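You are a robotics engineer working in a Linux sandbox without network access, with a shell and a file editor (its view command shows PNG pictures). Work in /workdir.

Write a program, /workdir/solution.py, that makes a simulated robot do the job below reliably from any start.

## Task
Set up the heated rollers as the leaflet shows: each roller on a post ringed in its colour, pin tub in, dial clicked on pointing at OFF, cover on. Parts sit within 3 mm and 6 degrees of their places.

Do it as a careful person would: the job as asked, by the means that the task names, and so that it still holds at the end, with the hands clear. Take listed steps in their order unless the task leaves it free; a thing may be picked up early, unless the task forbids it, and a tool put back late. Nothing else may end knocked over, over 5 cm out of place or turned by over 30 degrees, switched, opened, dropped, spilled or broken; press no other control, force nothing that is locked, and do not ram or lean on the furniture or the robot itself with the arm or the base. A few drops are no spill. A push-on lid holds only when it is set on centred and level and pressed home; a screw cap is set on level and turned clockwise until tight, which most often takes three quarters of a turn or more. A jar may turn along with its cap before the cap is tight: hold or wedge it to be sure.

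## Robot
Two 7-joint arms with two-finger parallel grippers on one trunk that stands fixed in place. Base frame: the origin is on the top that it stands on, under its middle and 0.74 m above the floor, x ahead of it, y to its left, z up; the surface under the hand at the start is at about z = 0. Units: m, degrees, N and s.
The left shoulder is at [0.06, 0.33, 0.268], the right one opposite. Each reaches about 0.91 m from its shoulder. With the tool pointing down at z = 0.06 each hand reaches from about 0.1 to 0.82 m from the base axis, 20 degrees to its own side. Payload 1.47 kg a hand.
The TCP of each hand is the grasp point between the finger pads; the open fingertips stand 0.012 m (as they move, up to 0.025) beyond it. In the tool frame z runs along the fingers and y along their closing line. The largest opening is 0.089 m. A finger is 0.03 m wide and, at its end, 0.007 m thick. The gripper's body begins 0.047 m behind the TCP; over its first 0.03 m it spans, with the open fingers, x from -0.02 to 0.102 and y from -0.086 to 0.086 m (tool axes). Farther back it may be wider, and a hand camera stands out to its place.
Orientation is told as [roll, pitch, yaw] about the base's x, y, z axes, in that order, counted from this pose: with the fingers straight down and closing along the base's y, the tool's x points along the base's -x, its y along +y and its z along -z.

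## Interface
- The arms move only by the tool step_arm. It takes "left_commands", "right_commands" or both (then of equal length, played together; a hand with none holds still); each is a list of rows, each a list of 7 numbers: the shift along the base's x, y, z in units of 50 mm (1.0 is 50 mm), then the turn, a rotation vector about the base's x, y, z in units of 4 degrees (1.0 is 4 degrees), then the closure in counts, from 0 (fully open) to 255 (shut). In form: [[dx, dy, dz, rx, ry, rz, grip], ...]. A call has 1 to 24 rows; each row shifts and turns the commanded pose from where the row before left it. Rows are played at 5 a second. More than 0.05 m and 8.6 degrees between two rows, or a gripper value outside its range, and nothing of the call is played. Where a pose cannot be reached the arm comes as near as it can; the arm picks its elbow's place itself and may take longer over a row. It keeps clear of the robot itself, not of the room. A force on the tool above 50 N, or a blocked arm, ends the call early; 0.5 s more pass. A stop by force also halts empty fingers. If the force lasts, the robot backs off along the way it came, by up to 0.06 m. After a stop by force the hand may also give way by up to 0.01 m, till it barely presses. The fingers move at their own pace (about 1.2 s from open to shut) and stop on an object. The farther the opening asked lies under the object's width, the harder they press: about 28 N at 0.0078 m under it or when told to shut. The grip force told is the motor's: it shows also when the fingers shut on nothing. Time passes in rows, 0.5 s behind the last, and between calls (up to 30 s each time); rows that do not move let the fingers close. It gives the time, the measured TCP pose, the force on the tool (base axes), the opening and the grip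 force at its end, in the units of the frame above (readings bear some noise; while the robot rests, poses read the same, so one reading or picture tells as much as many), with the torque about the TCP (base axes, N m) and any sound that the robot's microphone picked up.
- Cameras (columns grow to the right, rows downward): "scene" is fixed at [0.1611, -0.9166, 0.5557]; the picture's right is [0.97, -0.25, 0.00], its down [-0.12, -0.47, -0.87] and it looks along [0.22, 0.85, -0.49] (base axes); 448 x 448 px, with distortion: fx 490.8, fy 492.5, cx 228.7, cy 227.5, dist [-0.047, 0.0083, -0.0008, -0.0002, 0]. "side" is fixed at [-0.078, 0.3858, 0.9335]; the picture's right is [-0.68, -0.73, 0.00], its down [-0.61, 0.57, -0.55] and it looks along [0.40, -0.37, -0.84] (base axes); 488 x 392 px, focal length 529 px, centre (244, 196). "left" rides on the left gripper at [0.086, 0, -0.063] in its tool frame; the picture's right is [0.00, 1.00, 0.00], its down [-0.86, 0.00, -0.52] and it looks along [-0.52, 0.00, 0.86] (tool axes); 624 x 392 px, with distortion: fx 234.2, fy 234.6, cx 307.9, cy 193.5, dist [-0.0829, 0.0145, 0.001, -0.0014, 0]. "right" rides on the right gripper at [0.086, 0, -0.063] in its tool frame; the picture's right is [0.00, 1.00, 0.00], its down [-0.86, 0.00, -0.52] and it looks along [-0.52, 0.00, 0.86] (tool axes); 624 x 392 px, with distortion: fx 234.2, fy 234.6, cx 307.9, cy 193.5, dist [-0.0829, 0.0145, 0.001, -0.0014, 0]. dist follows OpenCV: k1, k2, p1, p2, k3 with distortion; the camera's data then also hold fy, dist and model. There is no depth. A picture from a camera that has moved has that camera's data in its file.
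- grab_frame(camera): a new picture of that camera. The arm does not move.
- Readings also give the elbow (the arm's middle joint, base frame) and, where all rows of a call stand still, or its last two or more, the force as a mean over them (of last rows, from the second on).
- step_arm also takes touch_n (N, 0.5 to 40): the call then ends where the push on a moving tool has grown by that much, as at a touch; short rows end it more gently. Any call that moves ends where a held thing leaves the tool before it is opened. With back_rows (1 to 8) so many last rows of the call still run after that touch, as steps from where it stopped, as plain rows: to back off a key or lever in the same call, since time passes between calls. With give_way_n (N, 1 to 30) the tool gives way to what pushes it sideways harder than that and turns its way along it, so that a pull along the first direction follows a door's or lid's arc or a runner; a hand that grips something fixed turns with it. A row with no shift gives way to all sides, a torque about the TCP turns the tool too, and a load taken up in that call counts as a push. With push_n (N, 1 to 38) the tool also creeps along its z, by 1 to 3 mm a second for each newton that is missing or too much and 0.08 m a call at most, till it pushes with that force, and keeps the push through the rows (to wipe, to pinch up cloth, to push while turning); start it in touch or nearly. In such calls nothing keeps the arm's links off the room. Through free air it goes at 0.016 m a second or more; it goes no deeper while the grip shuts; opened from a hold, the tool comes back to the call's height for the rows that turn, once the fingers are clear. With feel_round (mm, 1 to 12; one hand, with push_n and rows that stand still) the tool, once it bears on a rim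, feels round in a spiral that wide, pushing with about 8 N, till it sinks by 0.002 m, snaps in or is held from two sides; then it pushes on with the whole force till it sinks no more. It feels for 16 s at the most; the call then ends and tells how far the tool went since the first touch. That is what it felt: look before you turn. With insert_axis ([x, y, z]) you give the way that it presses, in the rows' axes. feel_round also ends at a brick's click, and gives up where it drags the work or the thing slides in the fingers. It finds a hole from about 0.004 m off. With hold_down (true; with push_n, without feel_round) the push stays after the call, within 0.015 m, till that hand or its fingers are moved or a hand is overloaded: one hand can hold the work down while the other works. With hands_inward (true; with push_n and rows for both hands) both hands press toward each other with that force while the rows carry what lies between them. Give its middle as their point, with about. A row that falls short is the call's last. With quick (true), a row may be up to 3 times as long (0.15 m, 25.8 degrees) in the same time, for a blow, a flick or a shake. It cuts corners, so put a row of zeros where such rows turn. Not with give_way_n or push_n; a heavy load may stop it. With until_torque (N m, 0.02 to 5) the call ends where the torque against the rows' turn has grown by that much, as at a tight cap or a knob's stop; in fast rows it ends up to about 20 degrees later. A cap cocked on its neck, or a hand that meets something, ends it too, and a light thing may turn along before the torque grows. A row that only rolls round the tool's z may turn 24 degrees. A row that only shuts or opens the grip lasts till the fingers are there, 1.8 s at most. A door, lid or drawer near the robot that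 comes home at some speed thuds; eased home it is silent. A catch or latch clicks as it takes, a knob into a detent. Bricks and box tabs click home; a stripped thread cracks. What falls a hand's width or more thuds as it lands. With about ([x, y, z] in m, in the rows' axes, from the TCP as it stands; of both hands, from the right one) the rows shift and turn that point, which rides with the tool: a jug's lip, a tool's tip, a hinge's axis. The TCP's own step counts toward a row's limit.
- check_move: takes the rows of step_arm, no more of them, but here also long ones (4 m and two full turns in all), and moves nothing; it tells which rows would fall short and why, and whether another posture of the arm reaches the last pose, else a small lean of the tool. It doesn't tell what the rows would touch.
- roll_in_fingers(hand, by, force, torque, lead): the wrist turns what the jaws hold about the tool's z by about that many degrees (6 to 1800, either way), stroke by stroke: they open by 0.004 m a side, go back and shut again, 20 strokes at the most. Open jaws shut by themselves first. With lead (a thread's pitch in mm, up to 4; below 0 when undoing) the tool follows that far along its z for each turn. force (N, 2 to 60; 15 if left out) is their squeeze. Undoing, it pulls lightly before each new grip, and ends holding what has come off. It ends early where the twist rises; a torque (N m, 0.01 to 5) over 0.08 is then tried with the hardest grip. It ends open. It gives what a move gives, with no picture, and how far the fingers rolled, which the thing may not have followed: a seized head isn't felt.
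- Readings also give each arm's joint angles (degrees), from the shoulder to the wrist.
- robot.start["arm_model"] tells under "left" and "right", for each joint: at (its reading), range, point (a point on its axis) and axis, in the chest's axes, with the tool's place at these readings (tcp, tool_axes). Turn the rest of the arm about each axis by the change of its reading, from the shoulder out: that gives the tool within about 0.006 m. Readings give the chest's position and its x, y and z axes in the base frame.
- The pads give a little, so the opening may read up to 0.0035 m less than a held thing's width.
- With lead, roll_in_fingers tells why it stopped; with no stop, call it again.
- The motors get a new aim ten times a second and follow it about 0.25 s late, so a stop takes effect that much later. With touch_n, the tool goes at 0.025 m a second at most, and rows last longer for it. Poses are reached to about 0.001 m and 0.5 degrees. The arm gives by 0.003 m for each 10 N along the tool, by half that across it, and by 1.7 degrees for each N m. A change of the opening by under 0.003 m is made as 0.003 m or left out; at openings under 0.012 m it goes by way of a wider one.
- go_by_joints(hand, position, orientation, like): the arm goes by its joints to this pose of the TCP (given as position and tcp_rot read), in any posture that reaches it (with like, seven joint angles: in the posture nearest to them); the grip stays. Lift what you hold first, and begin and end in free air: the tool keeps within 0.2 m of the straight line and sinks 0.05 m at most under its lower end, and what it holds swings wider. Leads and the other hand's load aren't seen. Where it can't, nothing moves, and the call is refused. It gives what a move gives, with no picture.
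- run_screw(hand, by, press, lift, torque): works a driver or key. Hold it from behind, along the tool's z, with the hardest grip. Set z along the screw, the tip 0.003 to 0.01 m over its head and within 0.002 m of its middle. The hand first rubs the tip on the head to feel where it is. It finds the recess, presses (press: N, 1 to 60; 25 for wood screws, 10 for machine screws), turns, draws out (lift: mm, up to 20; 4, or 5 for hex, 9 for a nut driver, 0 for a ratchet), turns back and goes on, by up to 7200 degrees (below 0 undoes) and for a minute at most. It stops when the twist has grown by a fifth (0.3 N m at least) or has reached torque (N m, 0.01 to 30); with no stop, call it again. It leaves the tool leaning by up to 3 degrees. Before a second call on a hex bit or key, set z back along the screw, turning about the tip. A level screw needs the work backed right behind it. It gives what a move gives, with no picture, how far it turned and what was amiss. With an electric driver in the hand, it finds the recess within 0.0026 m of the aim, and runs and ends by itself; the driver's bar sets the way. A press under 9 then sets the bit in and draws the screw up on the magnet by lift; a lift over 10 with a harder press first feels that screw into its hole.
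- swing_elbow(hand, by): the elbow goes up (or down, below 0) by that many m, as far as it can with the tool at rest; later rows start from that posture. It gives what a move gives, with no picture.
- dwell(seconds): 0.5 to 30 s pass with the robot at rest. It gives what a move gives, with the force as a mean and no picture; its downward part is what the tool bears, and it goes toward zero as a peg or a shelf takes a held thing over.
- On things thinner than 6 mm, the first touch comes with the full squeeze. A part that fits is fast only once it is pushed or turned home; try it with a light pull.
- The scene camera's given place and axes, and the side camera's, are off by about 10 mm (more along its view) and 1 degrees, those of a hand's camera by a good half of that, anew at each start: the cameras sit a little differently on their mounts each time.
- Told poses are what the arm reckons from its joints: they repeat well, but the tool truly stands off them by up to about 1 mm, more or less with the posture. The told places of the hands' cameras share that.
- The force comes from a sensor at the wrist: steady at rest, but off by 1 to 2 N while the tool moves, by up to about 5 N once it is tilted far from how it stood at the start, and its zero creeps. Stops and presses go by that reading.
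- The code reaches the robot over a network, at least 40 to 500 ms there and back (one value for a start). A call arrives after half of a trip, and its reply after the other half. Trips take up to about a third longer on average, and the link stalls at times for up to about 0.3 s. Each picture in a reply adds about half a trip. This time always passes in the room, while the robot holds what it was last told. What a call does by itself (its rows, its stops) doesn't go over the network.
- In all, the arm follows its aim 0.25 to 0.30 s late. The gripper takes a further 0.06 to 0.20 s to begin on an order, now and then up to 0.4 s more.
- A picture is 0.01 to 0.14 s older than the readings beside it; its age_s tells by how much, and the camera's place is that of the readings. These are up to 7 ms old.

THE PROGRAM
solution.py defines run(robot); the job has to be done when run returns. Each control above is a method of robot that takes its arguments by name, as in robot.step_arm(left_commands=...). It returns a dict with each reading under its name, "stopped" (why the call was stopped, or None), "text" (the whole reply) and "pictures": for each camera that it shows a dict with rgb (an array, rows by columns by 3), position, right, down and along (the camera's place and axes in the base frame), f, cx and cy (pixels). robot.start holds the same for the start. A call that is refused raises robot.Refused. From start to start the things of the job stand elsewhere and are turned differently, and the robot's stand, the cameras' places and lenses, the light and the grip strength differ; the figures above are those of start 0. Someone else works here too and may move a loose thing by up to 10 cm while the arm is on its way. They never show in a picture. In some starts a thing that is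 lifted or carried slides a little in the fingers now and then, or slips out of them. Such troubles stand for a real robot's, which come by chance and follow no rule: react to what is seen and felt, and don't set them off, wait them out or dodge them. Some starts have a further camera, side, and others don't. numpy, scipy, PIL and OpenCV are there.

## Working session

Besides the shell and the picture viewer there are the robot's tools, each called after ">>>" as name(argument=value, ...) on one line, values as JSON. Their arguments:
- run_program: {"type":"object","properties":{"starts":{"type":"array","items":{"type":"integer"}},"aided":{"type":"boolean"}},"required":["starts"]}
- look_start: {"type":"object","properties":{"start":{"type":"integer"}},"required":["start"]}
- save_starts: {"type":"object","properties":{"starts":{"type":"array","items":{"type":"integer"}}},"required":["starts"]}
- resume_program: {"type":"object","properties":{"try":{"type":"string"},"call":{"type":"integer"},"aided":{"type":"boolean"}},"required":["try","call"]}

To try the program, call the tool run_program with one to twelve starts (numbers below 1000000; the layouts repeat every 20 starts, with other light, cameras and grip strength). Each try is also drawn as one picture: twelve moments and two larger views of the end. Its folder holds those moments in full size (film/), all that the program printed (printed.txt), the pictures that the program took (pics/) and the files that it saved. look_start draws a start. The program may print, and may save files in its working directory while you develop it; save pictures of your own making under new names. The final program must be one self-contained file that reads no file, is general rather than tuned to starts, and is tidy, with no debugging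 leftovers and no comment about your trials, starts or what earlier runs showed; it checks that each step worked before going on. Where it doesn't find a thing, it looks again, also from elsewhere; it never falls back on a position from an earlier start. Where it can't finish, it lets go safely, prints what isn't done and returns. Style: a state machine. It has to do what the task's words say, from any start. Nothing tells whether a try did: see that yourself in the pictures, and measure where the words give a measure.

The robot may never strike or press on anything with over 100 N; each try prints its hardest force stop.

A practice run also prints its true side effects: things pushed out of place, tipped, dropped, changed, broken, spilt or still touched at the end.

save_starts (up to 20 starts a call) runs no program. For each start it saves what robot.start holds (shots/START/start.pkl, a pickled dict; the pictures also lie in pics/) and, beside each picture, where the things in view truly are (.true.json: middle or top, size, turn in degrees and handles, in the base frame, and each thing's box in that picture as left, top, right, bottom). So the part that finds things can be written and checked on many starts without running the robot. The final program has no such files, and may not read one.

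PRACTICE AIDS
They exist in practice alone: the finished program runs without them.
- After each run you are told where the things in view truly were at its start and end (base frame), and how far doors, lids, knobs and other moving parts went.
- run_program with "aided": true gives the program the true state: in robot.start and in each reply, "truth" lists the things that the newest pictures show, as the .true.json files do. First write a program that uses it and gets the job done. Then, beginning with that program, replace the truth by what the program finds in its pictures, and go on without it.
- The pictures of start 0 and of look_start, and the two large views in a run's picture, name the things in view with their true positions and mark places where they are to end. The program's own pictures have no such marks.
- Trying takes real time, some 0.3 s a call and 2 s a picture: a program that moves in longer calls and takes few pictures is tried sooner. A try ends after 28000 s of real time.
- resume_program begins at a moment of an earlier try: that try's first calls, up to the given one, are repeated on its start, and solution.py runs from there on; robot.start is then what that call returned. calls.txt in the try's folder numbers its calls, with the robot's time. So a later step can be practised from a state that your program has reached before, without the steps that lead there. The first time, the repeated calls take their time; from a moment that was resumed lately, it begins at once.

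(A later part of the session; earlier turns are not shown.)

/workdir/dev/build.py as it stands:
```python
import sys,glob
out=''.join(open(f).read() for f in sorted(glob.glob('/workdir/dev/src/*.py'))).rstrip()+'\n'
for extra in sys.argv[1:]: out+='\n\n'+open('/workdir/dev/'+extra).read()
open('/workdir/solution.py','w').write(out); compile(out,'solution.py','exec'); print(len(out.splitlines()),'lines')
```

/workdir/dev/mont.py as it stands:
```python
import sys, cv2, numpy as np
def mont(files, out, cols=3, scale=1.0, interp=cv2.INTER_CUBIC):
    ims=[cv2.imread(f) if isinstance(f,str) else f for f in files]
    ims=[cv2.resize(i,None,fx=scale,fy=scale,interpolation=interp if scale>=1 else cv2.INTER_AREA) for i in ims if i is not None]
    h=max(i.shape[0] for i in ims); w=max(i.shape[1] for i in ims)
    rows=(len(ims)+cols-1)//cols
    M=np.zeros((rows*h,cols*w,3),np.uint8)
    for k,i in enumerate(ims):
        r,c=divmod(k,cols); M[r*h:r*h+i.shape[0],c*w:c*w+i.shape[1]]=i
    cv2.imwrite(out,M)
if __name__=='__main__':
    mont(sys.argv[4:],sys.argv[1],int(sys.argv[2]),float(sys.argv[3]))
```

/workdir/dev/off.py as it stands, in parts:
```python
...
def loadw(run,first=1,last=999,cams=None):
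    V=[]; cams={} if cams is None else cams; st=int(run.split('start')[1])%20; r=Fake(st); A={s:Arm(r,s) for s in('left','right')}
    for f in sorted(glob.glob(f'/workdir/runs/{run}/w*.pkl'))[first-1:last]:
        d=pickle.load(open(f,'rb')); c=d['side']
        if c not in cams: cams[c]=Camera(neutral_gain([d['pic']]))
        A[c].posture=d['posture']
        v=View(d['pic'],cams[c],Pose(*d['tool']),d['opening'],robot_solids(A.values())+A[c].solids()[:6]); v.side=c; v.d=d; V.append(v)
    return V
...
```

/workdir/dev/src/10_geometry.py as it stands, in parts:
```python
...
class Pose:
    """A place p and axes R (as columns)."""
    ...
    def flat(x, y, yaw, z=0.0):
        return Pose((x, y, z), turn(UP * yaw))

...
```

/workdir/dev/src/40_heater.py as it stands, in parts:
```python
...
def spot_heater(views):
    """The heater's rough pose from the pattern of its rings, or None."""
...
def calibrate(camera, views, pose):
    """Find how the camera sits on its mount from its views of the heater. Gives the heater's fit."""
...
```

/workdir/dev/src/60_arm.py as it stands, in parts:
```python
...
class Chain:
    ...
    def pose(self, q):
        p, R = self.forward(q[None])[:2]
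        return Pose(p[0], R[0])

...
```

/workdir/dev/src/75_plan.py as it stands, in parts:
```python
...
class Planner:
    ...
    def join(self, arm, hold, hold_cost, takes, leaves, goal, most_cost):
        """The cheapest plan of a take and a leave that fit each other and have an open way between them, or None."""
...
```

```bash
cd /workdir/dev && ls ../runs | tr '\n' ' ' | cut -c1-2500; export OMP_NUM_THREADS=1; (timeout 560 python sim.py 012_start0 012_start13 012_start17 015_start1 015_start4 018_start10 018_start15 > /tmp/s1.txt 2>&1 &  timeout 560 python sim.py 020_start105 020_start107 020_start116 020_start118 022_start202 022_start203 022_start208 > /tmp/s2.txt 2>&1; wait); cat /tmp/s1.txt /tmp/s2.txt | cut -c1-150
```

```text
002_start0 003_start0 004_start0 004_start14 004_start2 004_start5 005_start1 005_start3 005_start4 006_start17 007_start17 008_start13 008_start16 008_start17 009_start17 010_start13 010_start16 010_start17 011_start17 012_start0 012_start13 012_start17 013_start13 014_start17 015_start1 015_start2 015_start3 015_start4 015_start5 015_start7 016_start16 016_start7 017_start16 018_start10 018_start14 018_start15 019_start14 020_start102 020_start105 020_start107 020_start111 020_start116 020_start118 021_start2 022_start202 022_start203 022_start206 022_start208 022_start209 022_start211 
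012_start0
  14 plans 46s oracle 0
    8 purple [0.4604 0.1735 0.0119] tilt 50 left phi -45 cost 4.4 seat [ 24. 7. 1. 108. -7. 75. -143.]
    12 dial [ 0.2714 -0.435 0.0079] tilt 0 right phi 0 cost 5.6 seat [ 15. -59. -37. 161. -32. 75. -163.]
012_start13
  15 plans 57s oracle 0
    10 teal [0.4626 0.2252 0.0124] tilt 90 left phi 75 cost 6.8 (array([0.39 , 0.24 , 0.008]), 0) [11. 14. -0. 99. 3. 82. 12.]
    13 dial [ 0.2709 -0.4561 0.0079] tilt 0 right phi 15 cost 7.4 seat [ -88. -27. 30. 147. -147. -55. 94.]
012_start17
  14 plans 23s oracle 0
015_start1
  14 plans 21s oracle 0
    12 dial [ 0.2649 -0.4465 0.008 ] tilt 0 right phi 0 cost 4.3 seat [ 12. -60. -37. 161. -32. 75. -160.]
015_start4
  15 plans 46s oracle 0
    10 pink [0.2226 0.286 0.019 ] tilt 90 left phi -120 cost 10.1 (array([0.424, 0.24 , 0.027]), 90) [ 8. -26. -2. 142. 5. 93. 11.]
018_start10
  15 plans 44s oracle 0
    2 pink [0.4092 0.3096 0.019 ] tilt 90 left phi 60 cost 4.3 seat [ 0. 16. -0. 97. 3. 97. 5.]
    10 purple [0.1686 0.0879 0.0159] tilt 90 left phi 90 cost 7.1 (array([0.394, 0.15 , 0.024]), 90) [ 68. -43. -0. 154. -0. 70. -108.]
    13 dial [ 0.2134 -0.4921 0.008 ] tilt 0 right phi 15 cost 6.8 seat [-107. -28. 29. 150. -147. -58. 77.]
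018_start15
  15 plans 32s oracle 0
    10 purple [0.4193 0.1066 0.016 ] tilt 90 left phi 75 cost 8.4 (array([0.39 , 0.18 , 0.008]), 0) [ 30. 18. -1. 93. 5. 89. -33.]
020_start105
  16 plans 73s oracle 0
    9 pink [0.2217 0.3191 0.019 ] tilt 90 left phi -105 cost 15.7 (array([0.424, 0.24 , 0.027]), 90) [ 28. -7. -5. 132. 166. -72. -167.]
    10 pink [0.424 0.24 0.027] tilt 90 right phi 60 cost 4.1 seat [ 66. 28. 4. 86. -35. 60. -94.]
    11 purple [0.4568 0.1159 0.0159] tilt 90 left phi 90 cost 8.0 (array([0.424, 0.15 , 0.024]), 90) [ 26. 4. -0. 113. 0. 63. 26.]
    12 purple [0.424 0.15 0.024] tilt 90 right phi -30 cost 4.3 seat [ 74. 13. 2. 117. -74. 61. 123.]
020_start107
  14 plans 82s oracle 92
    12 dial [ 0.2605 -0.364 0.008 ] tilt 0 right phi 15 cost 5.6 seat [ 38. -50. -39. 154. -25. 86. -160.]
020_start116
  14 plans 82s oracle 49
    12 dial [ 0.1736 -0.4052 0.008 ] tilt 0 right phi 15 cost 8.5 seat [ 25. -8. -29. 137. 166. -64. -26.]
020_start118
  15 plans 58s oracle 0
    9 purple [0.2191 0.2865 0.016 ] tilt 90 left phi -120 cost 12.0 (array([0.424, 0.3 , 0.024]), 90) [ 8. -25. -2. 141. 5. 93. 10.]
    10 purple [0.424 0.3 0.024] tilt 90 left phi 60 cost 7.0 seat [ -29. -34. 22. 146. -154. -38. -25.]
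    11 teal [0.3069 0.2222 0.0125] tilt 90 left phi -90 cost 5.4 seat [ 34. -34. -0. 148. -0. 66. 127.]
022_start202
  15 plans 112s oracle 0
    8 pink [0.2202 0.3863 0.0189] tilt 90 left phi -105 cost 16.8 (array([0.424, 0.24 , 0.027]), 90) STEEP [ 77. -29. -56. 140. 144. -80. -154.]
    9 pink [0.424 0.24 0.027] tilt 90 right phi 75 cost 4.5 seat [ 65. 30. 2. 79. -16. 66. -107.]
    10 purple [0.2183 0.1475 0.016 ] tilt 90 left phi -45 cost 6.3 seat [147. -61. -26. 163. -51. 111. 140.]
    11 teal [0.3188 0.3826 0.0062] tilt 11 right phi -30 cost 4.5 seat [ 69. 48. -1. 53. 9. 62. 156.]
    13 dial [ 0.2573 -0.4181 0.008 ] tilt 0 right phi 15 cost 7.0 seat [ -57. -26. 9. 150. -157. -53. 96.]
022_start203
  15 plans 141s oracle 0
    9 pink [0.2121 0.2512 0.019 ] tilt 90 left phi 105 cost 9.3 (array([0.424, 0.18 , 0.027]), 90) [ 35. -34. -2. 147. -6. 88. -146.]
    11 teal [0.3203 0.0513 0.008 ] tilt 0 right phi -60 cost 5.7 seat [ 30. 20. -0. 106. 49. 94. 45.]
```

```bash
cd /workdir/dev && python build.py debug.py
```

```text
2340 lines
```

>>> run_program(starts=[312,319,304,310,314,308], aided=true)

```text
start 312: the program ran to its end; ended at 695 s after 501 calls; force stops 0; side effects: none; picture: runs/023_start312/film.png
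truly, at the start (base frame, m): roller heater middle [0.34, -0.128, 0.051], turned -95.0 degrees; pink hair roller middle [0.422, 0.3, 0.042], turned -90.0 degrees; pink hair roller middle [0.343, 0.186, 0.042], turned 74.0 degrees; pink hair roller middle [0.258, 0.3, 0.042], turned -90.0 degrees; purple hair roller middle [0.454, 0.224, 0.042], turned 26.0 degrees; purple hair roller middle [0.499, 0.086, 0.016], turned -90.0 degrees; purple hair roller middle [0.304, 0.246, 0.042], turned 11.0 degrees; purple hair roller middle [0.195, 0.153, 0.034], turned -168.0 degrees; teal hair roller middle [0.409, 0.163, 0.042], turned -38.0 degrees; teal hair roller middle [0.32, 0.315, 0.042], turned 135.0 degrees; teal hair roller middle [0.34, 0.102, 0.042], turned -90.0 degrees; teal hair roller middle [0.375, 0.241, 0.042], turned 166.0 degrees; pin tub middle [0.245, -0.386, 0.033], turned -90.0 degrees; roller cover middle [0.399, -0.457, 0.065], turned -90.0 degrees; heat dial middle [0.261, -0.486, 0.017], turned -98.0 degrees; roller board middle [0.34, 0.201, 0.004], turned -90.0 degrees
truly, at the end (base frame, m): roller heater middle [0.34, -0.128, 0.051], turned -95.0 degrees; pink hair roller middle [0.4, -0.091, 0.084], turned -141.0 degrees; pink hair roller middle [0.394, -0.16, 0.084], turned 40.0 degrees; pink hair roller middle [0.406, -0.021, 0.084], turned -129.0 degrees; purple hair roller middle [0.344, -0.058, 0.084], turned -7.0 degrees; purple hair roller middle [0.335, -0.17, 0.084], turned 30.0 degrees; purple hair roller middle [0.339, -0.114, 0.084], turned 8.0 degrees; purple hair roller middle [0.349, -0.002, 0.084], turned -175.0 degrees; teal hair roller middle [0.279, -0.164, 0.084], turned -52.0 degrees; teal hair roller middle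 [0.294, 0.003, 0.084], turned 121.0 degrees; teal hair roller middle [0.283, -0.109, 0.084], turned -144.0 degrees; teal hair roller middle [0.289, -0.053, 0.084], turned 164.0 degrees; pin tub middle [0.381, -0.256, 0.067], turned -94.0 degrees; roller cover middle [0.344, -0.087, 0.099], turned -95.0 degrees; heat dial middle [0.279, -0.247, 0.051], turned -95.0 degrees; pink t-shirt middle [0.388, 0.481, 0.048], its own corners (two of the hem, then the upper outer ends) [[0.379, 0.575, 0.008], [0.407, 0.471, 0.006], [0.259, 0.562, 0.016], [0.447, 0.55, 0.005]], the middle of its top edge [0.355, 0.371, 0.008], 12% lying open
The heated rollers are set up.

start 319: the program ran to its end; ended at 932 s after 519 calls; force stops 0; side effects: none; picture: runs/023_start319/film.png
truly, at the start (base frame, m): roller heater middle [0.386, 0.026, 0.051], turned 92.0 degrees; pink hair roller middle [0.422, 0.45, 0.042], turned -90.0 degrees; pink hair roller middle [0.331, 0.311, 0.042], turned 53.0 degrees; pink hair roller middle [0.287, 0.456, 0.042], turned 1.0 degrees; purple hair roller middle [0.402, 0.339, 0.042], turned -19.0 degrees; purple hair roller middle [0.448, 0.263, 0.042], turned 112.0 degrees; purple hair roller middle [0.258, 0.384, 0.042], turned -90.0 degrees; purple hair roller middle [0.243, 0.27, 0.042], turned 47.0 degrees; teal hair roller middle [0.497, 0.319, 0.012], turned -84.0 degrees; teal hair roller middle [0.34, 0.45, 0.042], turned -90.0 degrees; teal hair roller middle [0.316, 0.24, 0.042], turned -170.0 degrees; teal hair roller middle [0.324, 0.407, 0.042], turned -30.0 degrees; pin tub middle [0.223, -0.178, 0.033], turned 149.0 degrees; roller cover middle [0.399, -0.301, 0.065], turned -90.0 degrees; heat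 dial middle [0.247, -0.343, 0.017], turned -43.0 degrees; roller set leaflet middle [0.61, 0.025, 0.133], turned -90.0 degrees
truly, at the end (base frame, m): roller heater middle [0.386, 0.026, 0.051], turned 92.0 degrees; pink hair roller middle [0.332, -0.018, 0.084], turned -98.0 degrees; pink hair roller middle [0.329, 0.052, 0.084], turned 39.0 degrees; pink hair roller middle [0.335, -0.089, 0.084], turned -10.0 degrees; purple hair roller middle [0.389, 0.012, 0.084], turned -111.0 degrees; purple hair roller middle [0.386, 0.067, 0.084], turned 52.0 degrees; purple hair roller middle [0.394, -0.1, 0.084], turned 139.0 degrees; purple hair roller middle [0.391, -0.044, 0.084], turned 7.0 degrees; teal hair roller middle [0.442, 0.07, 0.084], turned 168.0 degrees; teal hair roller middle [0.444, 0.014, 0.084], turned -100.0 degrees; teal hair roller middle [0.447, -0.042, 0.084], turned -151.0 degrees; teal hair roller middle [0.45, -0.098, 0.084], turned -62.0 degrees; pin tub middle [0.329, 0.148, 0.067], turned -144.0 degrees; roller cover middle [0.389, -0.017, 0.099], turned -88.0 degrees; heat dial middle [0.431, 0.152, 0.051], turned 93.0 degrees; pink t-shirt middle [0.388, 0.631, 0.048], its own corners (two of the hem, then the upper outer ends) [[0.38, 0.725, 0.008], [0.407, 0.621, 0.006], [0.259, 0.711, 0.016], [0.448, 0.7, 0.005]], the middle of its top edge [0.356, 0.52, 0.008], 12% lying open
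survey: the pictures of the heater do not agree
The heated rollers are set up.

start 304: the program ran to its end; ended at 757 s after 525 calls; force stops 0; side effects: none; picture: runs/023_start304/film.png
truly, at the start (base frame, m): roller heater middle [0.275, -0.138, 0.051], turned 0.0 degrees; pink hair roller middle [0.499, 0.291, 0.019], turned 88.0 degrees; pink hair roller middle [0.322, 0.182, 0.042], turned -37.0 degrees; pink hair roller middle [0.189, 0.281, 0.019], turned -84.0 degrees; purple hair roller middle [0.392, 0.241, 0.042], turned 44.0 degrees; purple hair roller middle [0.422, 0.102, 0.042], turned -90.0 degrees; purple hair roller middle [0.258, 0.234, 0.042], turned -90.0 degrees; purple hair roller middle [0.167, 0.09, 0.034], turned -83.0 degrees; teal hair roller middle [0.399, 0.178, 0.042], turned -113.0 degrees; teal hair roller middle [0.324, 0.301, 0.042], turned -130.0 degrees; teal hair roller middle [0.356, 0.083, 0.042], turned 123.0 degrees; teal hair roller middle [0.31, 0.252, 0.042], turned 100.0 degrees; pin tub middle [0.244, -0.396, 0.033], turned -172.0 degrees; roller cover middle [0.399, -0.451, 0.065], turned -90.0 degrees; heat dial middle [0.236, -0.555, 0.017], turned 116.0 degrees; roller board middle [0.34, 0.201, 0.004], turned -90.0 degrees
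truly, at the end (base frame, m): roller heater middle [0.275, -0.138, 0.051], turned 0.0 degrees; pink hair roller middle [0.233, -0.082, 0.084], turned -162.0 degrees; pink hair roller middle [0.163, -0.081, 0.084], turned -127.0 degrees; pink hair roller middle [0.303, -0.082, 0.084], turned -65.0 degrees; purple hair roller middle [0.148, -0.139, 0.084], turned 26.0 degrees; purple hair roller middle [0.317, -0.14, 0.084], turned -98.0 degrees; purple hair roller middle [0.26, -0.139, 0.084], turned -64.0 degrees; purple hair roller middle [0.204, -0.139, 0.084], turned -49.0 degrees; teal hair roller middle [0.204, -0.196, 0.084], turned 59.0 degrees; teal hair roller middle [0.261, -0.196, 0.084], turned 156.0 degrees; teal hair roller middle [0.148, -0.196, 0.084], turned 126.0 degrees; teal hair roller middle [0.316, -0.196, 0.084], turned 131.0 degrees; pin tub middle [0.398, -0.086, 0.067], turned -104.0 degrees; roller cover middle [0.234, -0.137, 0.099], turned 0.0 degrees; heat dial middle [0.398, -0.188, 0.051], turned 0.0 degrees; pink t-shirt middle [0.388, 0.481, 0.048], its own corners (two of the hem, then the upper outer ends) [[0.38, 0.575, 0.008], [0.407, 0.471, 0.006], [0.259, 0.561, 0.016], [0.448, 0.55, 0.005]], the middle of its top edge [0.356, 0.37, 0.008], 12% lying open
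The heated rollers are set up.

start 310: the program ran to its end; ended at 758 s after 524 calls; force stops 0; side effects: none; picture: runs/023_start310/film.png
truly, at the start (base frame, m): roller heater middle [0.29, -0.125, 0.051], turned -90.0 degrees; pink hair roller middle [0.443, 0.313, 0.019], turned 98.0 degrees; pink hair roller middle [0.29, 0.168, 0.042], turned -90.0 degrees; pink hair roller middle [0.237, 0.318, 0.042], turned -66.0 degrees; purple hair roller middle [0.372, 0.234, 0.042], turned -90.0 degrees; purple hair roller middle [0.34, 0.103, 0.042], turned 0.0 degrees; purple hair roller middle [0.256, 0.222, 0.042], turned 166.0 degrees; purple hair roller middle [0.134, 0.086, 0.016], turned 92.0 degrees; teal hair roller middle [0.366, 0.155, 0.042], turned -16.0 degrees; teal hair roller middle [0.29, 0.3, 0.042], turned -90.0 degrees; teal hair roller middle [0.283, 0.059, 0.038], turned -41.0 degrees; teal hair roller middle [0.31, 0.23, 0.042], turned -24.0 degrees; pin tub middle [0.194, -0.365, 0.033], turned -3.0 degrees; roller cover middle [0.349, -0.451, 0.065], turned -90.0 degrees; heat dial middle [0.212, -0.493, 0.017], turned -57.0 degrees; roller set leaflet middle [0.552, -0.076, 0.133], turned -93.0 degrees
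truly, at the end (base frame, m): roller heater middle [0.29, -0.125, 0.051], turned -90.0 degrees; pink hair roller middle [0.346, -0.153, 0.084], turned 147.0 degrees; pink hair roller middle [0.346, -0.083, 0.084], turned -142.0 degrees; pink hair roller middle [0.346, -0.013, 0.084], turned -114.0 degrees; purple hair roller middle [0.288, 0.001, 0.084], turned -176.0 degrees; purple hair roller middle [0.288, -0.111, 0.084], turned -15.0 degrees; purple hair roller middle [0.288, -0.055, 0.084], turned 167.0 degrees; purple hair roller middle [0.288, -0.167, 0.084], turned -54.0 degrees; teal hair roller middle [0.232, -0.112, 0.084], turned -19.0 degrees; teal hair roller middle [0.232, 0.001, 0.084], turned -7.0 degrees; teal hair roller middle [0.232, -0.168, 0.084], turned -163.0 degrees; teal hair roller middle [0.231, -0.055, 0.084], turned -38.0 degrees; pin tub middle [0.343, -0.249, 0.067], turned -38.0 degrees; roller cover middle [0.29, -0.084, 0.099], turned -90.0 degrees; heat dial middle [0.24, -0.249, 0.051], turned -90.0 degrees; pink t-shirt middle [0.338, 0.481, 0.048], its own corners (two of the hem, then the upper outer ends) [[0.33, 0.575, 0.008], [0.357, 0.471, 0.006], [0.209, 0.561, 0.016], [0.398, 0.55, 0.005]], the middle of its top edge [0.306, 0.37, 0.008], 12% lying open
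The heated rollers are set up.

start 314: the program ran to its end; ended at 762 s after 496 calls; force stops 0; side effects: none; picture: runs/023_start314/film.png
truly, at the start (base frame, m): roller heater middle [0.236, -0.073, 0.051], turned -95.0 degrees; pink hair roller middle [0.349, 0.349, 0.042], turned 149.0 degrees; pink hair roller middle [0.317, 0.219, 0.042], turned -9.0 degrees; pink hair roller middle [0.208, 0.35, 0.042], turned -90.0 degrees; purple hair roller middle [0.447, 0.291, 0.016], turned -86.0 degrees; purple hair roller middle [0.337, 0.157, 0.042], turned -127.0 degrees; purple hair roller middle [0.208, 0.284, 0.042], turned -90.0 degrees; purple hair roller middle [0.104, 0.151, 0.034], turned -166.0 degrees; teal hair roller middle [0.372, 0.218, 0.042], turned -90.0 degrees; teal hair roller middle [0.289, 0.387, 0.04], turned -80.0 degrees; teal hair roller middle [0.256, 0.141, 0.042], turned -10.0 degrees; teal hair roller middle [0.278, 0.308, 0.042], turned -122.0 degrees; pin tub middle [0.173, -0.383, 0.033], turned 129.0 degrees; roller cover middle [0.349, -0.401, 0.065], turned -90.0 degrees; heat dial middle [0.17, -0.456, 0.017], turned -101.0 degrees; roller set leaflet middle [0.558, -0.036, 0.133], turned -91.0 degrees
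truly, at the end (base frame, m): roller heater middle [0.236, -0.073, 0.051], turned -95.0 degrees; pink hair roller middle [0.295, -0.036, 0.084], turned 32.0 degrees; pink hair roller middle [0.289, -0.106, 0.084], turned -13.0 degrees; pink hair roller middle [0.302, 0.034, 0.084], turned -139.0 degrees; purple hair roller middle [0.23, -0.115, 0.084], turned 28.0 degrees; purple hair roller middle [0.24, -0.003, 0.084], turned 169.0 degrees; purple hair roller middle [0.245, 0.053, 0.084], turned -144.0 degrees; purple hair roller middle [0.235, -0.059, 0.084], turned -170.0 degrees; teal hair roller middle [0.189, 0.058, 0.084], turned -103.0 degrees; teal hair roller middle [0.174, -0.11, 0.084], turned 109.0 degrees; teal hair roller middle [0.179, -0.054, 0.084], turned -18.0 degrees; teal hair roller middle [0.184, 0.001, 0.084], turned -168.0 degrees; pin tub middle [0.277, -0.2, 0.067], turned -158.0 degrees; roller cover middle [0.239, -0.032, 0.099], turned -95.0 degrees; heat dial middle [0.175, -0.192, 0.051], turned -98.0 degrees; pink t-shirt middle [0.338, 0.531, 0.048], its own corners (two of the hem, then the upper outer ends) [[0.329, 0.626, 0.008], [0.357, 0.521, 0.006], [0.209, 0.612, 0.016], [0.397, 0.6, 0.005]], the middle of its top edge [0.305, 0.421, 0.008], 12% lying open
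The heated rollers are set up.

start 308: the program ran to its end; ended at 978 s after 655 calls; force stops 0; side effects: none; picture: runs/023_start308/film.png
truly, at the start (base frame, m): roller heater middle [0.338, -0.185, 0.051], turned -88.0 degrees; pink hair roller middle [0.403, 0.257, 0.042], turned 5.0 degrees; pink hair roller middle [0.358, 0.102, 0.042], turned 1.0 degrees; pink hair roller middle [0.283, 0.251, 0.042], turned 75.0 degrees; purple hair roller middle [0.496, 0.199, 0.016], turned -100.0 degrees; purple hair roller middle [0.424, 0.085, 0.042], turned -128.0 degrees; purple hair roller middle [0.191, 0.197, 0.016], turned 90.0 degrees; purple hair roller middle [0.2, 0.089, 0.034], turned -175.0 degrees; teal hair roller middle [0.438, 0.135, 0.042], turned 5.0 degrees; teal hair roller middle [0.34, 0.25, 0.042], turned -90.0 degrees; teal hair roller middle [0.354, 0.053, 0.042], turned 144.0 degrees; teal hair roller middle [0.356, 0.173, 0.042], turned -36.0 degrees; pin tub middle [0.24, -0.476, 0.033], turned -78.0 degrees; roller cover middle [0.399, -0.501, 0.065], turned -90.0 degrees; heat dial middle [0.241, -0.557, 0.017], turned 18.0 degrees; roller board middle [0.34, 0.151, 0.004], turned -90.0 degrees
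truly, at the end (base frame, m): roller heater middle [0.338, -0.185, 0.051], turned -88.0 degrees; pink hair roller middle [0.39, -0.072, 0.084], turned -68.0 degrees; pink hair roller middle [0.395, -0.211, 0.084], turned -22.0 degrees; pink hair roller middle [0.392, -0.14, 0.084], turned -11.0 degrees; purple hair roller middle [0.338, -0.227, 0.084], turned -127.0 degrees; purple hair roller middle [0.333, -0.116, 0.084], turned -140.0 degrees; purple hair roller middle [0.335, -0.171, 0.084], turned 91.0 degrees; purple hair roller middle [0.331, -0.06, 0.084], turned -157.0 degrees; teal hair roller middle [0.277, -0.118, 0.084], turned 0.0 degrees; teal hair roller middle [0.275, -0.062, 0.084], turned -92.0 degrees; teal hair roller middle [0.282, -0.229, 0.084], turned 158.0 degrees; teal hair roller middle [0.28, -0.174, 0.084], turned -34.0 degrees; pin tub middle [0.395, -0.307, 0.067], turned -35.0 degrees; roller cover middle [0.336, -0.144, 0.099], turned -88.0 degrees; heat dial middle [0.293, -0.311, 0.051], turned -88.0 degrees; pink t-shirt middle [0.388, 0.431, 0.048], its own corners (two of the hem, then the upper outer ends) [[0.38, 0.525, 0.008], [0.407, 0.421, 0.006], [0.259, 0.511, 0.016], [0.448, 0.5, 0.005]], the middle of its top edge [0.355, 0.32, 0.008], 12% lying open
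carry: the right hand did not arrive (stopped in row 5 (right hand): the held thing left the tool; the commanded pose is now the measured one)
set_aside: the right hand did not arrive (stopped in row 5 (right hand): the held thing left the tool; the commanded pose is now the measured one)
The heated rollers are set up.
```

```bash
cd /workdir/runs && for d in 023_*; do echo "== $d"; grep -h 'END\|TROUBLE\|SLIDE\|SHUN\|REFUSED' $d/log.txt | cut -c1-260; done; echo; head -40 023_start319/log.txt | cut -c1-200
```

```text
== 023_start304
[757] END pink 0.6/0/0 | pink 0.3/0/0 | pink 0.3/0/0 | purp 0.7/0/0 | purp 0.9/0/0 | purp 1.1/0/0 | purp 0.5/0/0 | teal 0.6/0/0 | teal 0.4/0/0 | teal 0.7/0/0 | teal 0.3/0/0 | pin  0.6/0/0 | dial 0.6/0/0 | cove 1.8/0/0 clicked True troubles 0
== 023_start308
[334] TRUEHOLD purp before [-2.4 -1.5 -0.5] after [-1.  -1.6 -0.1] tilt true 0 before 0 after 1 SLIDE
[547] TROUBLE the right hand did not arrive (stopped in row 5 (right hand): the held thing left the tool; the commanded pose is now the measured one)
[669] TROUBLE the right hand did not arrive (stopped in row 5 (right hand): the held thing left the tool; the commanded pose is now the measured one)
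[770] TRUEHOLD purp before [ 1.  -1.6 -1.9] after [ 1.1 -1.4 -1.8] tilt true 4 before 0 after 0 SLIDE
[978] END pink 1.6/0/0 | pink 0.5/0/0 | pink 0.7/0/0 | purp 1.3/0/0 | purp 1.4/0/0 | purp 0.6/0/0 | purp 0.6/0/0 | teal 1.2/0/0 | teal 1.3/0/0 | teal 1.4/0/0 | teal 0.5/0/0 | pin  1.1/0/0 | dial 1.2/0/0 | cove 1.6/0/0 clicked True troubles 2
== 023_start310
[162] TRUEHOLD pink before [-1.8 -0.4  2.3] after [-1.8  0.4  1.8] tilt true 0 before 0 after 0 SLIDE
[320] TRUEHOLD purp before [-1.6 -1.4  3. ] after [-2.2 -1.1  1.9] tilt true 1 before 0 after 1 SLIDE
[322] TRUEHOLD purp before [-2.7 -0.4  1.8] after [-2.2 -0.4  1.2] tilt true 0 before 0 after 0 SLIDE
[758] END pink 0.5/0/0 | pink 0.5/0/0 | pink 0.5/0/0 | purp 0.5/0/0 | purp 0.5/0/0 | purp 0.5/0/0 | purp 0.5/0/0 | teal 0.5/0/0 | teal 1.1/0/0 | teal 1.5/0/0 | teal 1.5/0/0 | pin  1.4/0/0 | dial 1.0/0/0 | cove 1.6/0/0 clicked True troubles 0
== 023_start312
[517] TRUEHOLD purp before [1.6 2.3 0.1] after [1.3 2.  0.3] tilt true 0 before 0 after 0 SLIDE
[694] END pink 0.4/0/0 | pink 0.7/0/0 | pink 0.7/0/0 | purp 0.2/0/0 | purp 0.4/0/0 | purp 0.7/0/0 | purp 1.0/0/0 | teal 0.7/0/0 | teal 0.7/0/0 | teal 0.7/0/0 | teal 0.5/0/0 | pin  0.9/0/0 | dial 0.9/0/0 | cove 1.5/0/0 clicked True troubles 0
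== 023_start314
[403] TRUEHOLD teal before [ 0.7 -2.6 -0.7] after [ 0.4 -2.  -0.7] tilt true 1 before 0 after 0 SLIDE
[548] TRUEHOLD teal before [ 2.2 -0.5 -2.3] after [ 2.3  0.5 -1.4] tilt true 2 before 0 after 1 SLIDE
[550] TRUEHOLD teal before [ 2.4  1.  -1.1] after [ 2.   1.3 -0.9] tilt true 3 before 0 after 0 SLIDE
[656] TRUEHOLD dial before [-0.2 -1.1  0.4] after [-0.2 -1.   0.2] tilt true 5 before 0 after 0 SLIDE
[761] END pink 0.5/0/0 | pink 0.7/0/0 | pink 0.8/0/0 | purp 0.2/0/0 | purp 0.4/0/0 | purp 0.7/0/0 | purp 0.9/0/0 | teal 0.2/0/0 | teal 1.3/0/0 | teal 0.7/0/0 | teal 0.9/0/0 | pin  0.1/0/0 | dial 1.0/0/-3 | cove 1.6/0/0 clicked True troubles 0
== 023_start319
[80] TROUBLE the pictures of the heater do not agree
[216] TRUEHOLD pink before [ 2.8 -0.2 -0.3] after [ 2.3 -0.3 -0.5] tilt true 1 before 0 after 0 SLIDE
[930] END pink 0.2/0/0 | pink 0.9/0/0 | pink 1.0/0/0 | purp 0.6/0/0 | purp 0.4/0/0 | purp 0.5/0/0 | purp 0.6/0/0 | teal 0.6/0/0 | teal 0.1/0/0 | teal 0.6/0/0 | teal 0.1/0/0 | pin  1.4/0/0 | dial 1.0/0/1 | cove 1.4/0/0 clicked True troubles 1

[0] STATE clear_table_top s001
[2]   step r 3  [0.4572, 0.0715, 0.3301] [0.0, 0.0, -0.1] F [0.1, 0.5, -0.2] w 0.0887   
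[2] STATE survey s002
[3]   go_b l 0  [0.3299, 0.5501, 0.3596] [-0.1, 0.0, -0.1] F [0.2, 0.0, 0.0] w 0.0887 [-39, -25, 0, 119, 0, 86, 141]  {'like_off': 0.2}
[5]   go_b r 0  [0.3671, -0.039, 0.3612] [7.7, 33.1, 4.3] F [-0.3, 0.5, 0.1] w 0.0887 [27, 10, 4, 85, 22, 111, -148]  {'like_off': 3.5}
[6] LOOK 1 right look
[11]   go_b r 0  [0.3895, 0.0007, 0.2428] [7.1, 19.3, 17.4] F [-0.4, 0.4, -0.1] w 0.0887 [11, 12, 30, 100, 8, 84, -157]  {'like_off': 0.2}
[12] LOOK 2 right look
[14]   go_b r 0  [0.3899, 0.0482, 0.2427] [-7.2, 19.1, -17.5] F [-0.2, 0.4, -0.3] w 0.0887 [41, 19, 2, 90, 12, 88, -123]  {'like_off': 1.9}
[16] LOOK 3 right look
[19]   go_b r 0  [0.4076, 0.0176, 0.2426] [-7.2, 19.1, -107.4] F [-0.2, 0.4, -0.4] w 0.0887 [41, -4, -2, 124, 22, 50, -47]  {'like_off': 1.8}
[20] LOOK 4 right look
[25]   go_b r 0  [0.3781, 0.0001, 0.2432] [-7.0, 19.2, 162.7] F [0.1, 0.2, -0.3] w 0.0887 [49, -12, 3, 132, -20, 48, 80]  {'like_off': 3.1}
[26] LOOK 5 right look
[26] heater [0.385  0.0257 0.    ] [-0.0444  0.999 ] 0.9565656565656566 [ 0.0005  0.0002  0.0035  0.0011 -0.0025  0.0003]
[30]   go_b r 0  [0.4124, -0.4075, 0.3211] [2.0, 11.3, 120.5] F [-0.4, 0.3, -0.1] w 0.0887 [-7, -28, 1, 130, -10, 73, 56]  {'like_off': 0.6}
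[32] LOOK 6 right look
[35]   go_b r 0  [0.2477, -0.4081, 0.3213] [-2.3, 11.3, 59.6] F [-0.3, 0.3, -0.1] w 0.0887 [-11, -55, 2, 144, -10, 93, 110]  {'like_off': 2.3}
[36] LOOK 7 right look
[42]   go_b r 0  [0.248, -0.1912, 0.3221] [2.0, 11.1, -59.7] F [-0.1, 0.2, -0.1] w 0.0887 [24, -51, 0, 142, 12, 88, -96]  {'like_off': 0.6}
[44] LOOK 8 right look
[47]   go_b r 0  [0.4124, -0.1913, 0.3214] [-2.2, 11.2, -120.7] F [0.0, 0.7, -0.3] w 0.0887 [16, -25, 0, 128, 10, 71, -46]  {'like_off': 0.3}
[48] LOOK 9 right look
[52]   go_b r 0  [0.3296, -0.55, 0.3602] [0.1, 0.2, 135.1] F [-0.2, 0.7, 0.0] w 0.0887 [-38, -25, -1, 119, 0, 85, 6]  {'like_off': 1.1}
[55]   go_b l 0  [0.2846, 0.0395, 0.364] [7.1, 28.3, -176.6] F [-0.1, 0.1, -0.1] w 0.0887 [66, -37, 0, 135, -26, 66, 74]  {'like_off': 0.1}
[56] LOOK 10 left look
[62]   go_b l 0  [0.3527, 0.0058, 0.2427] [7.4, 19.2, -72.5] F [0.8, -0.3, 0.5] w 0.0887 [54, 6, 1, 107, -13, 84, 164]  {'like_off': 1.2}
[63] LOOK 11 left look
[70]   go_b l 0  [0.3519, 0.0176, 0.243] [-7.3, 19.2, 72.4] F [-0.4, 0.0, -0.4] w 0.0887 [42, -19, -1, 138, 19, 47, -77]  {'like_off': 1.3}
[71] LOOK 12 left look
[73]   go_b l 0  [0.4002, 0.0176, 0.2423] [7.4, 19.1, 107.3] F [-0.1, -0.1, -0.3] w 0.0887 [37, -10, -1, 129, 22, 52, -51]  {'like_off': 1.4}
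[75] LOOK 13 left look
[79]   go_b l 0  [0.3699, 0.0357, 0.2431] [7.3, 19.1, -162.6] F [-0.1, 0.2, 0.1] w 0.0887 [47, -19, 2, 138, -19, 47, 77]  {'like_off': 2.6}
[80] LOOK 14 left look
[80] TROUBLE the pictures of the heater do not agree
[80] STATE recover s003
[83] STATE survey s004
[85]   go_b l 0  [0.3035, 0.0747, 0.3672] [12.8, 25.6, -174.4] F [-0.4, 0.2, 0.0] w 0.0887 [52, -45, 2, 140, -15, 60, 61]  {'like_off': 3.2}
[86] LOOK 15 left look
[94]   go_b l 0  [0.372, 0.0256, 0.244] [-3.7, 18.0, -8.2] F [0.3, -0.2, -0.1] w 0.0887 [40, 4, -2, 109, 12, 82, -153]  {'like_off': 2.5}
```

```bash
cd /workdir/dev && cat > t50.py <<'E'
from off import *
run='023_start319'
V=loadw(run,1,24)
H=Pose.flat(0.385,0.0257,np.arctan2(0.999,-0.0444))
for W in (V[9:14],V[14:19]):
    g=spot_heater(W[:1]); print(g.p,np.degrees(np.arctan2(g.R[1,0],g.R[0,0])))
    for guess in (g,H):
        W[0].camera.correction=np.zeros(6); W[0].camera.calibrated=False
        f=calibrate(W[0].camera,W,guess); print(f.support,f.pose.p,W[0].camera.correction)
cv2.imwrite('/workdir/view/a.png',np.vstack([V[9].rgb,V[14].rgb])[...,::-1])
E
python t50.py; grep -n "heater \[" ../runs/023_start319/log.txt | head -4
```

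```text
[0.376 0.012 0.   ] 92.99999999999999
0.4573721163490471 [0.3782 0.0201 0.0001] [-0.0074  0.0014  0.0063  0.0075 -0.0018  0.0048]
0.9477386934673366 [0.385  0.0275 0.    ] [-0.0113 -0.0077  0.004   0.0026 -0.0089  0.0008]
[0.384 0.028 0.   ] 92.99999999999999
0.9771108850457783 [0.3852 0.0275 0.    ] [-0.0119 -0.008   0.0041  0.0018 -0.0071  0.0027]
0.9771108850457783 [0.3852 0.0275 0.    ] [-0.0119 -0.008   0.0041  0.0018 -0.0071  0.0027]
15:[26] heater [0.385  0.0257 0.    ] [-0.0444  0.999 ] 0.9565656565656566 [ 0.0005  0.0002  0.0035  0.0011 -0.0025  0.0003]
48:[110] heater [0.3852 0.0275 0.    ] [-0.0391  0.9992] 0.9771108850457783 [-0.0119 -0.008   0.0041  0.0018 -0.0071  0.0027]
605:[855] heater [0.3851 0.0258 0.    ] [-0.043   0.9991] 0.9704383282364933 [ 0.0006  0.0005  0.0032  0.0021 -0.0028  0.0018]
668:[926] heater [0.3853 0.0262 0.    ] [-0.0434  0.9991] 0.4675732217573222 [ 0.0006  0.0005  0.0032  0.0021 -0.0028  0.0018]
```

View /workdir/view/a.png

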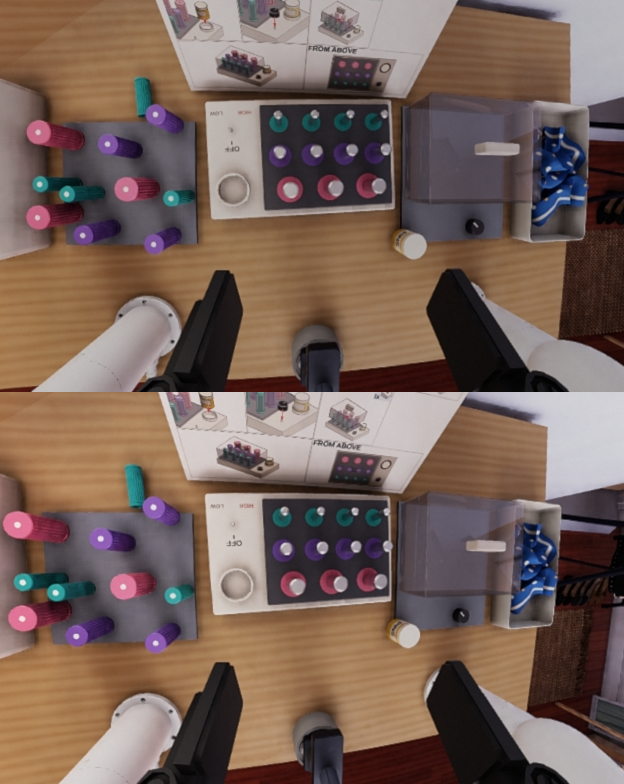

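```bash
cd /workdir/dev && cat > t51.py <<'E'
from off import *
for d in sorted(glob.glob('/workdir/runs/02[023]_start*'))[int(sys.argv[1])::2]:
    run=os.path.basename(d); V=loadw(run,1,18); out=[]
    for side in ('right','left'):
        W=[v for v in V if v.side==side][:5]
        g1,g5=spot_heater(W[:1]),spot_heater(W)
        f=calibrate(W[0].camera,W,g5)
        out.append('%s e1 %.0f e5 %.0f sup %.2f corr %.0f'%(side,np.linalg.norm(g1.p-f.pose.p)*1000,np.linalg.norm(g5.p-f.pose.p)*1000,f.support,np.linalg.norm(W[0].camera.correction[:3])*1000))
    print(run,' | '.join(out),flush=True)
E
export OMP_NUM_THREADS=1; python t51.py 0 > /tmp/a0 & python t51.py 1 > /tmp/a1; wait; cat /tmp/a0 /tmp/a1
```

```text
020_start102 right e1 10 e5 5 sup 0.97 corr 12 | left e1 5 e5 2 sup 0.97 corr 7
020_start107 right e1 7 e5 3 sup 0.97 corr 6 | left e1 4 e5 3 sup 0.97 corr 11
020_start116 right e1 6 e5 4 sup 0.97 corr 16 | left e1 8 e5 0 sup 0.97 corr 8
022_start202 right e1 2 e5 2 sup 0.96 corr 6 | left e1 3 e5 3 sup 0.96 corr 5
022_start206 right e1 3 e5 3 sup 0.97 corr 3 | left e1 3 e5 2 sup 0.97 corr 7
022_start209 right e1 9 e5 7 sup 0.96 corr 7 | left e1 9 e5 1 sup 0.97 corr 3
023_start304 right e1 4 e5 4 sup 0.97 corr 9 | left e1 5 e5 1 sup 0.97 corr 4
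023_start310 right e1 7 e5 3 sup 0.97 corr 8 | left e1 7 e5 2 sup 0.95 corr 6
023_start314 right e1 3 e5 3 sup 0.97 corr 3 | left e1 6 e5 3 sup 0.96 corr 9
020_start105 right e1 2 e5 2 sup 0.97 corr 5 | left e1 8 e5 1 sup 0.96 corr 10
020_start111 right e1 7 e5 2 sup 0.96 corr 14 | left e1 16 e5 11 sup 0.97 corr 12
020_start118 right e1 5 e5 1 sup 0.97 corr 8 | left e1 2 e5 2 sup 0.97 corr 5
022_start203 right e1 2 e5 2 sup 0.96 corr 2 | left e1 6 e5 2 sup 0.96 corr 2
022_start208 right e1 6 e5 2 sup 0.96 corr 8 | left e1 8 e5 4 sup 0.96 corr 7
022_start211 right e1 4 e5 2 sup 0.95 corr 3 | left e1 3 e5 2 sup 0.95 corr 8
023_start308 right e1 6 e5 3 sup 0.95 corr 6 | left e1 9 e5 3 sup 0.96 corr 5
023_start312 right e1 10 e5 4 sup 0.96 corr 5 | left e1 9 e5 6 sup 0.97 corr 6
023_start319 right e1 2 e5 2 sup 0.96 corr 4 | left e1 18 e5 13 sup 0.95 corr 14
```

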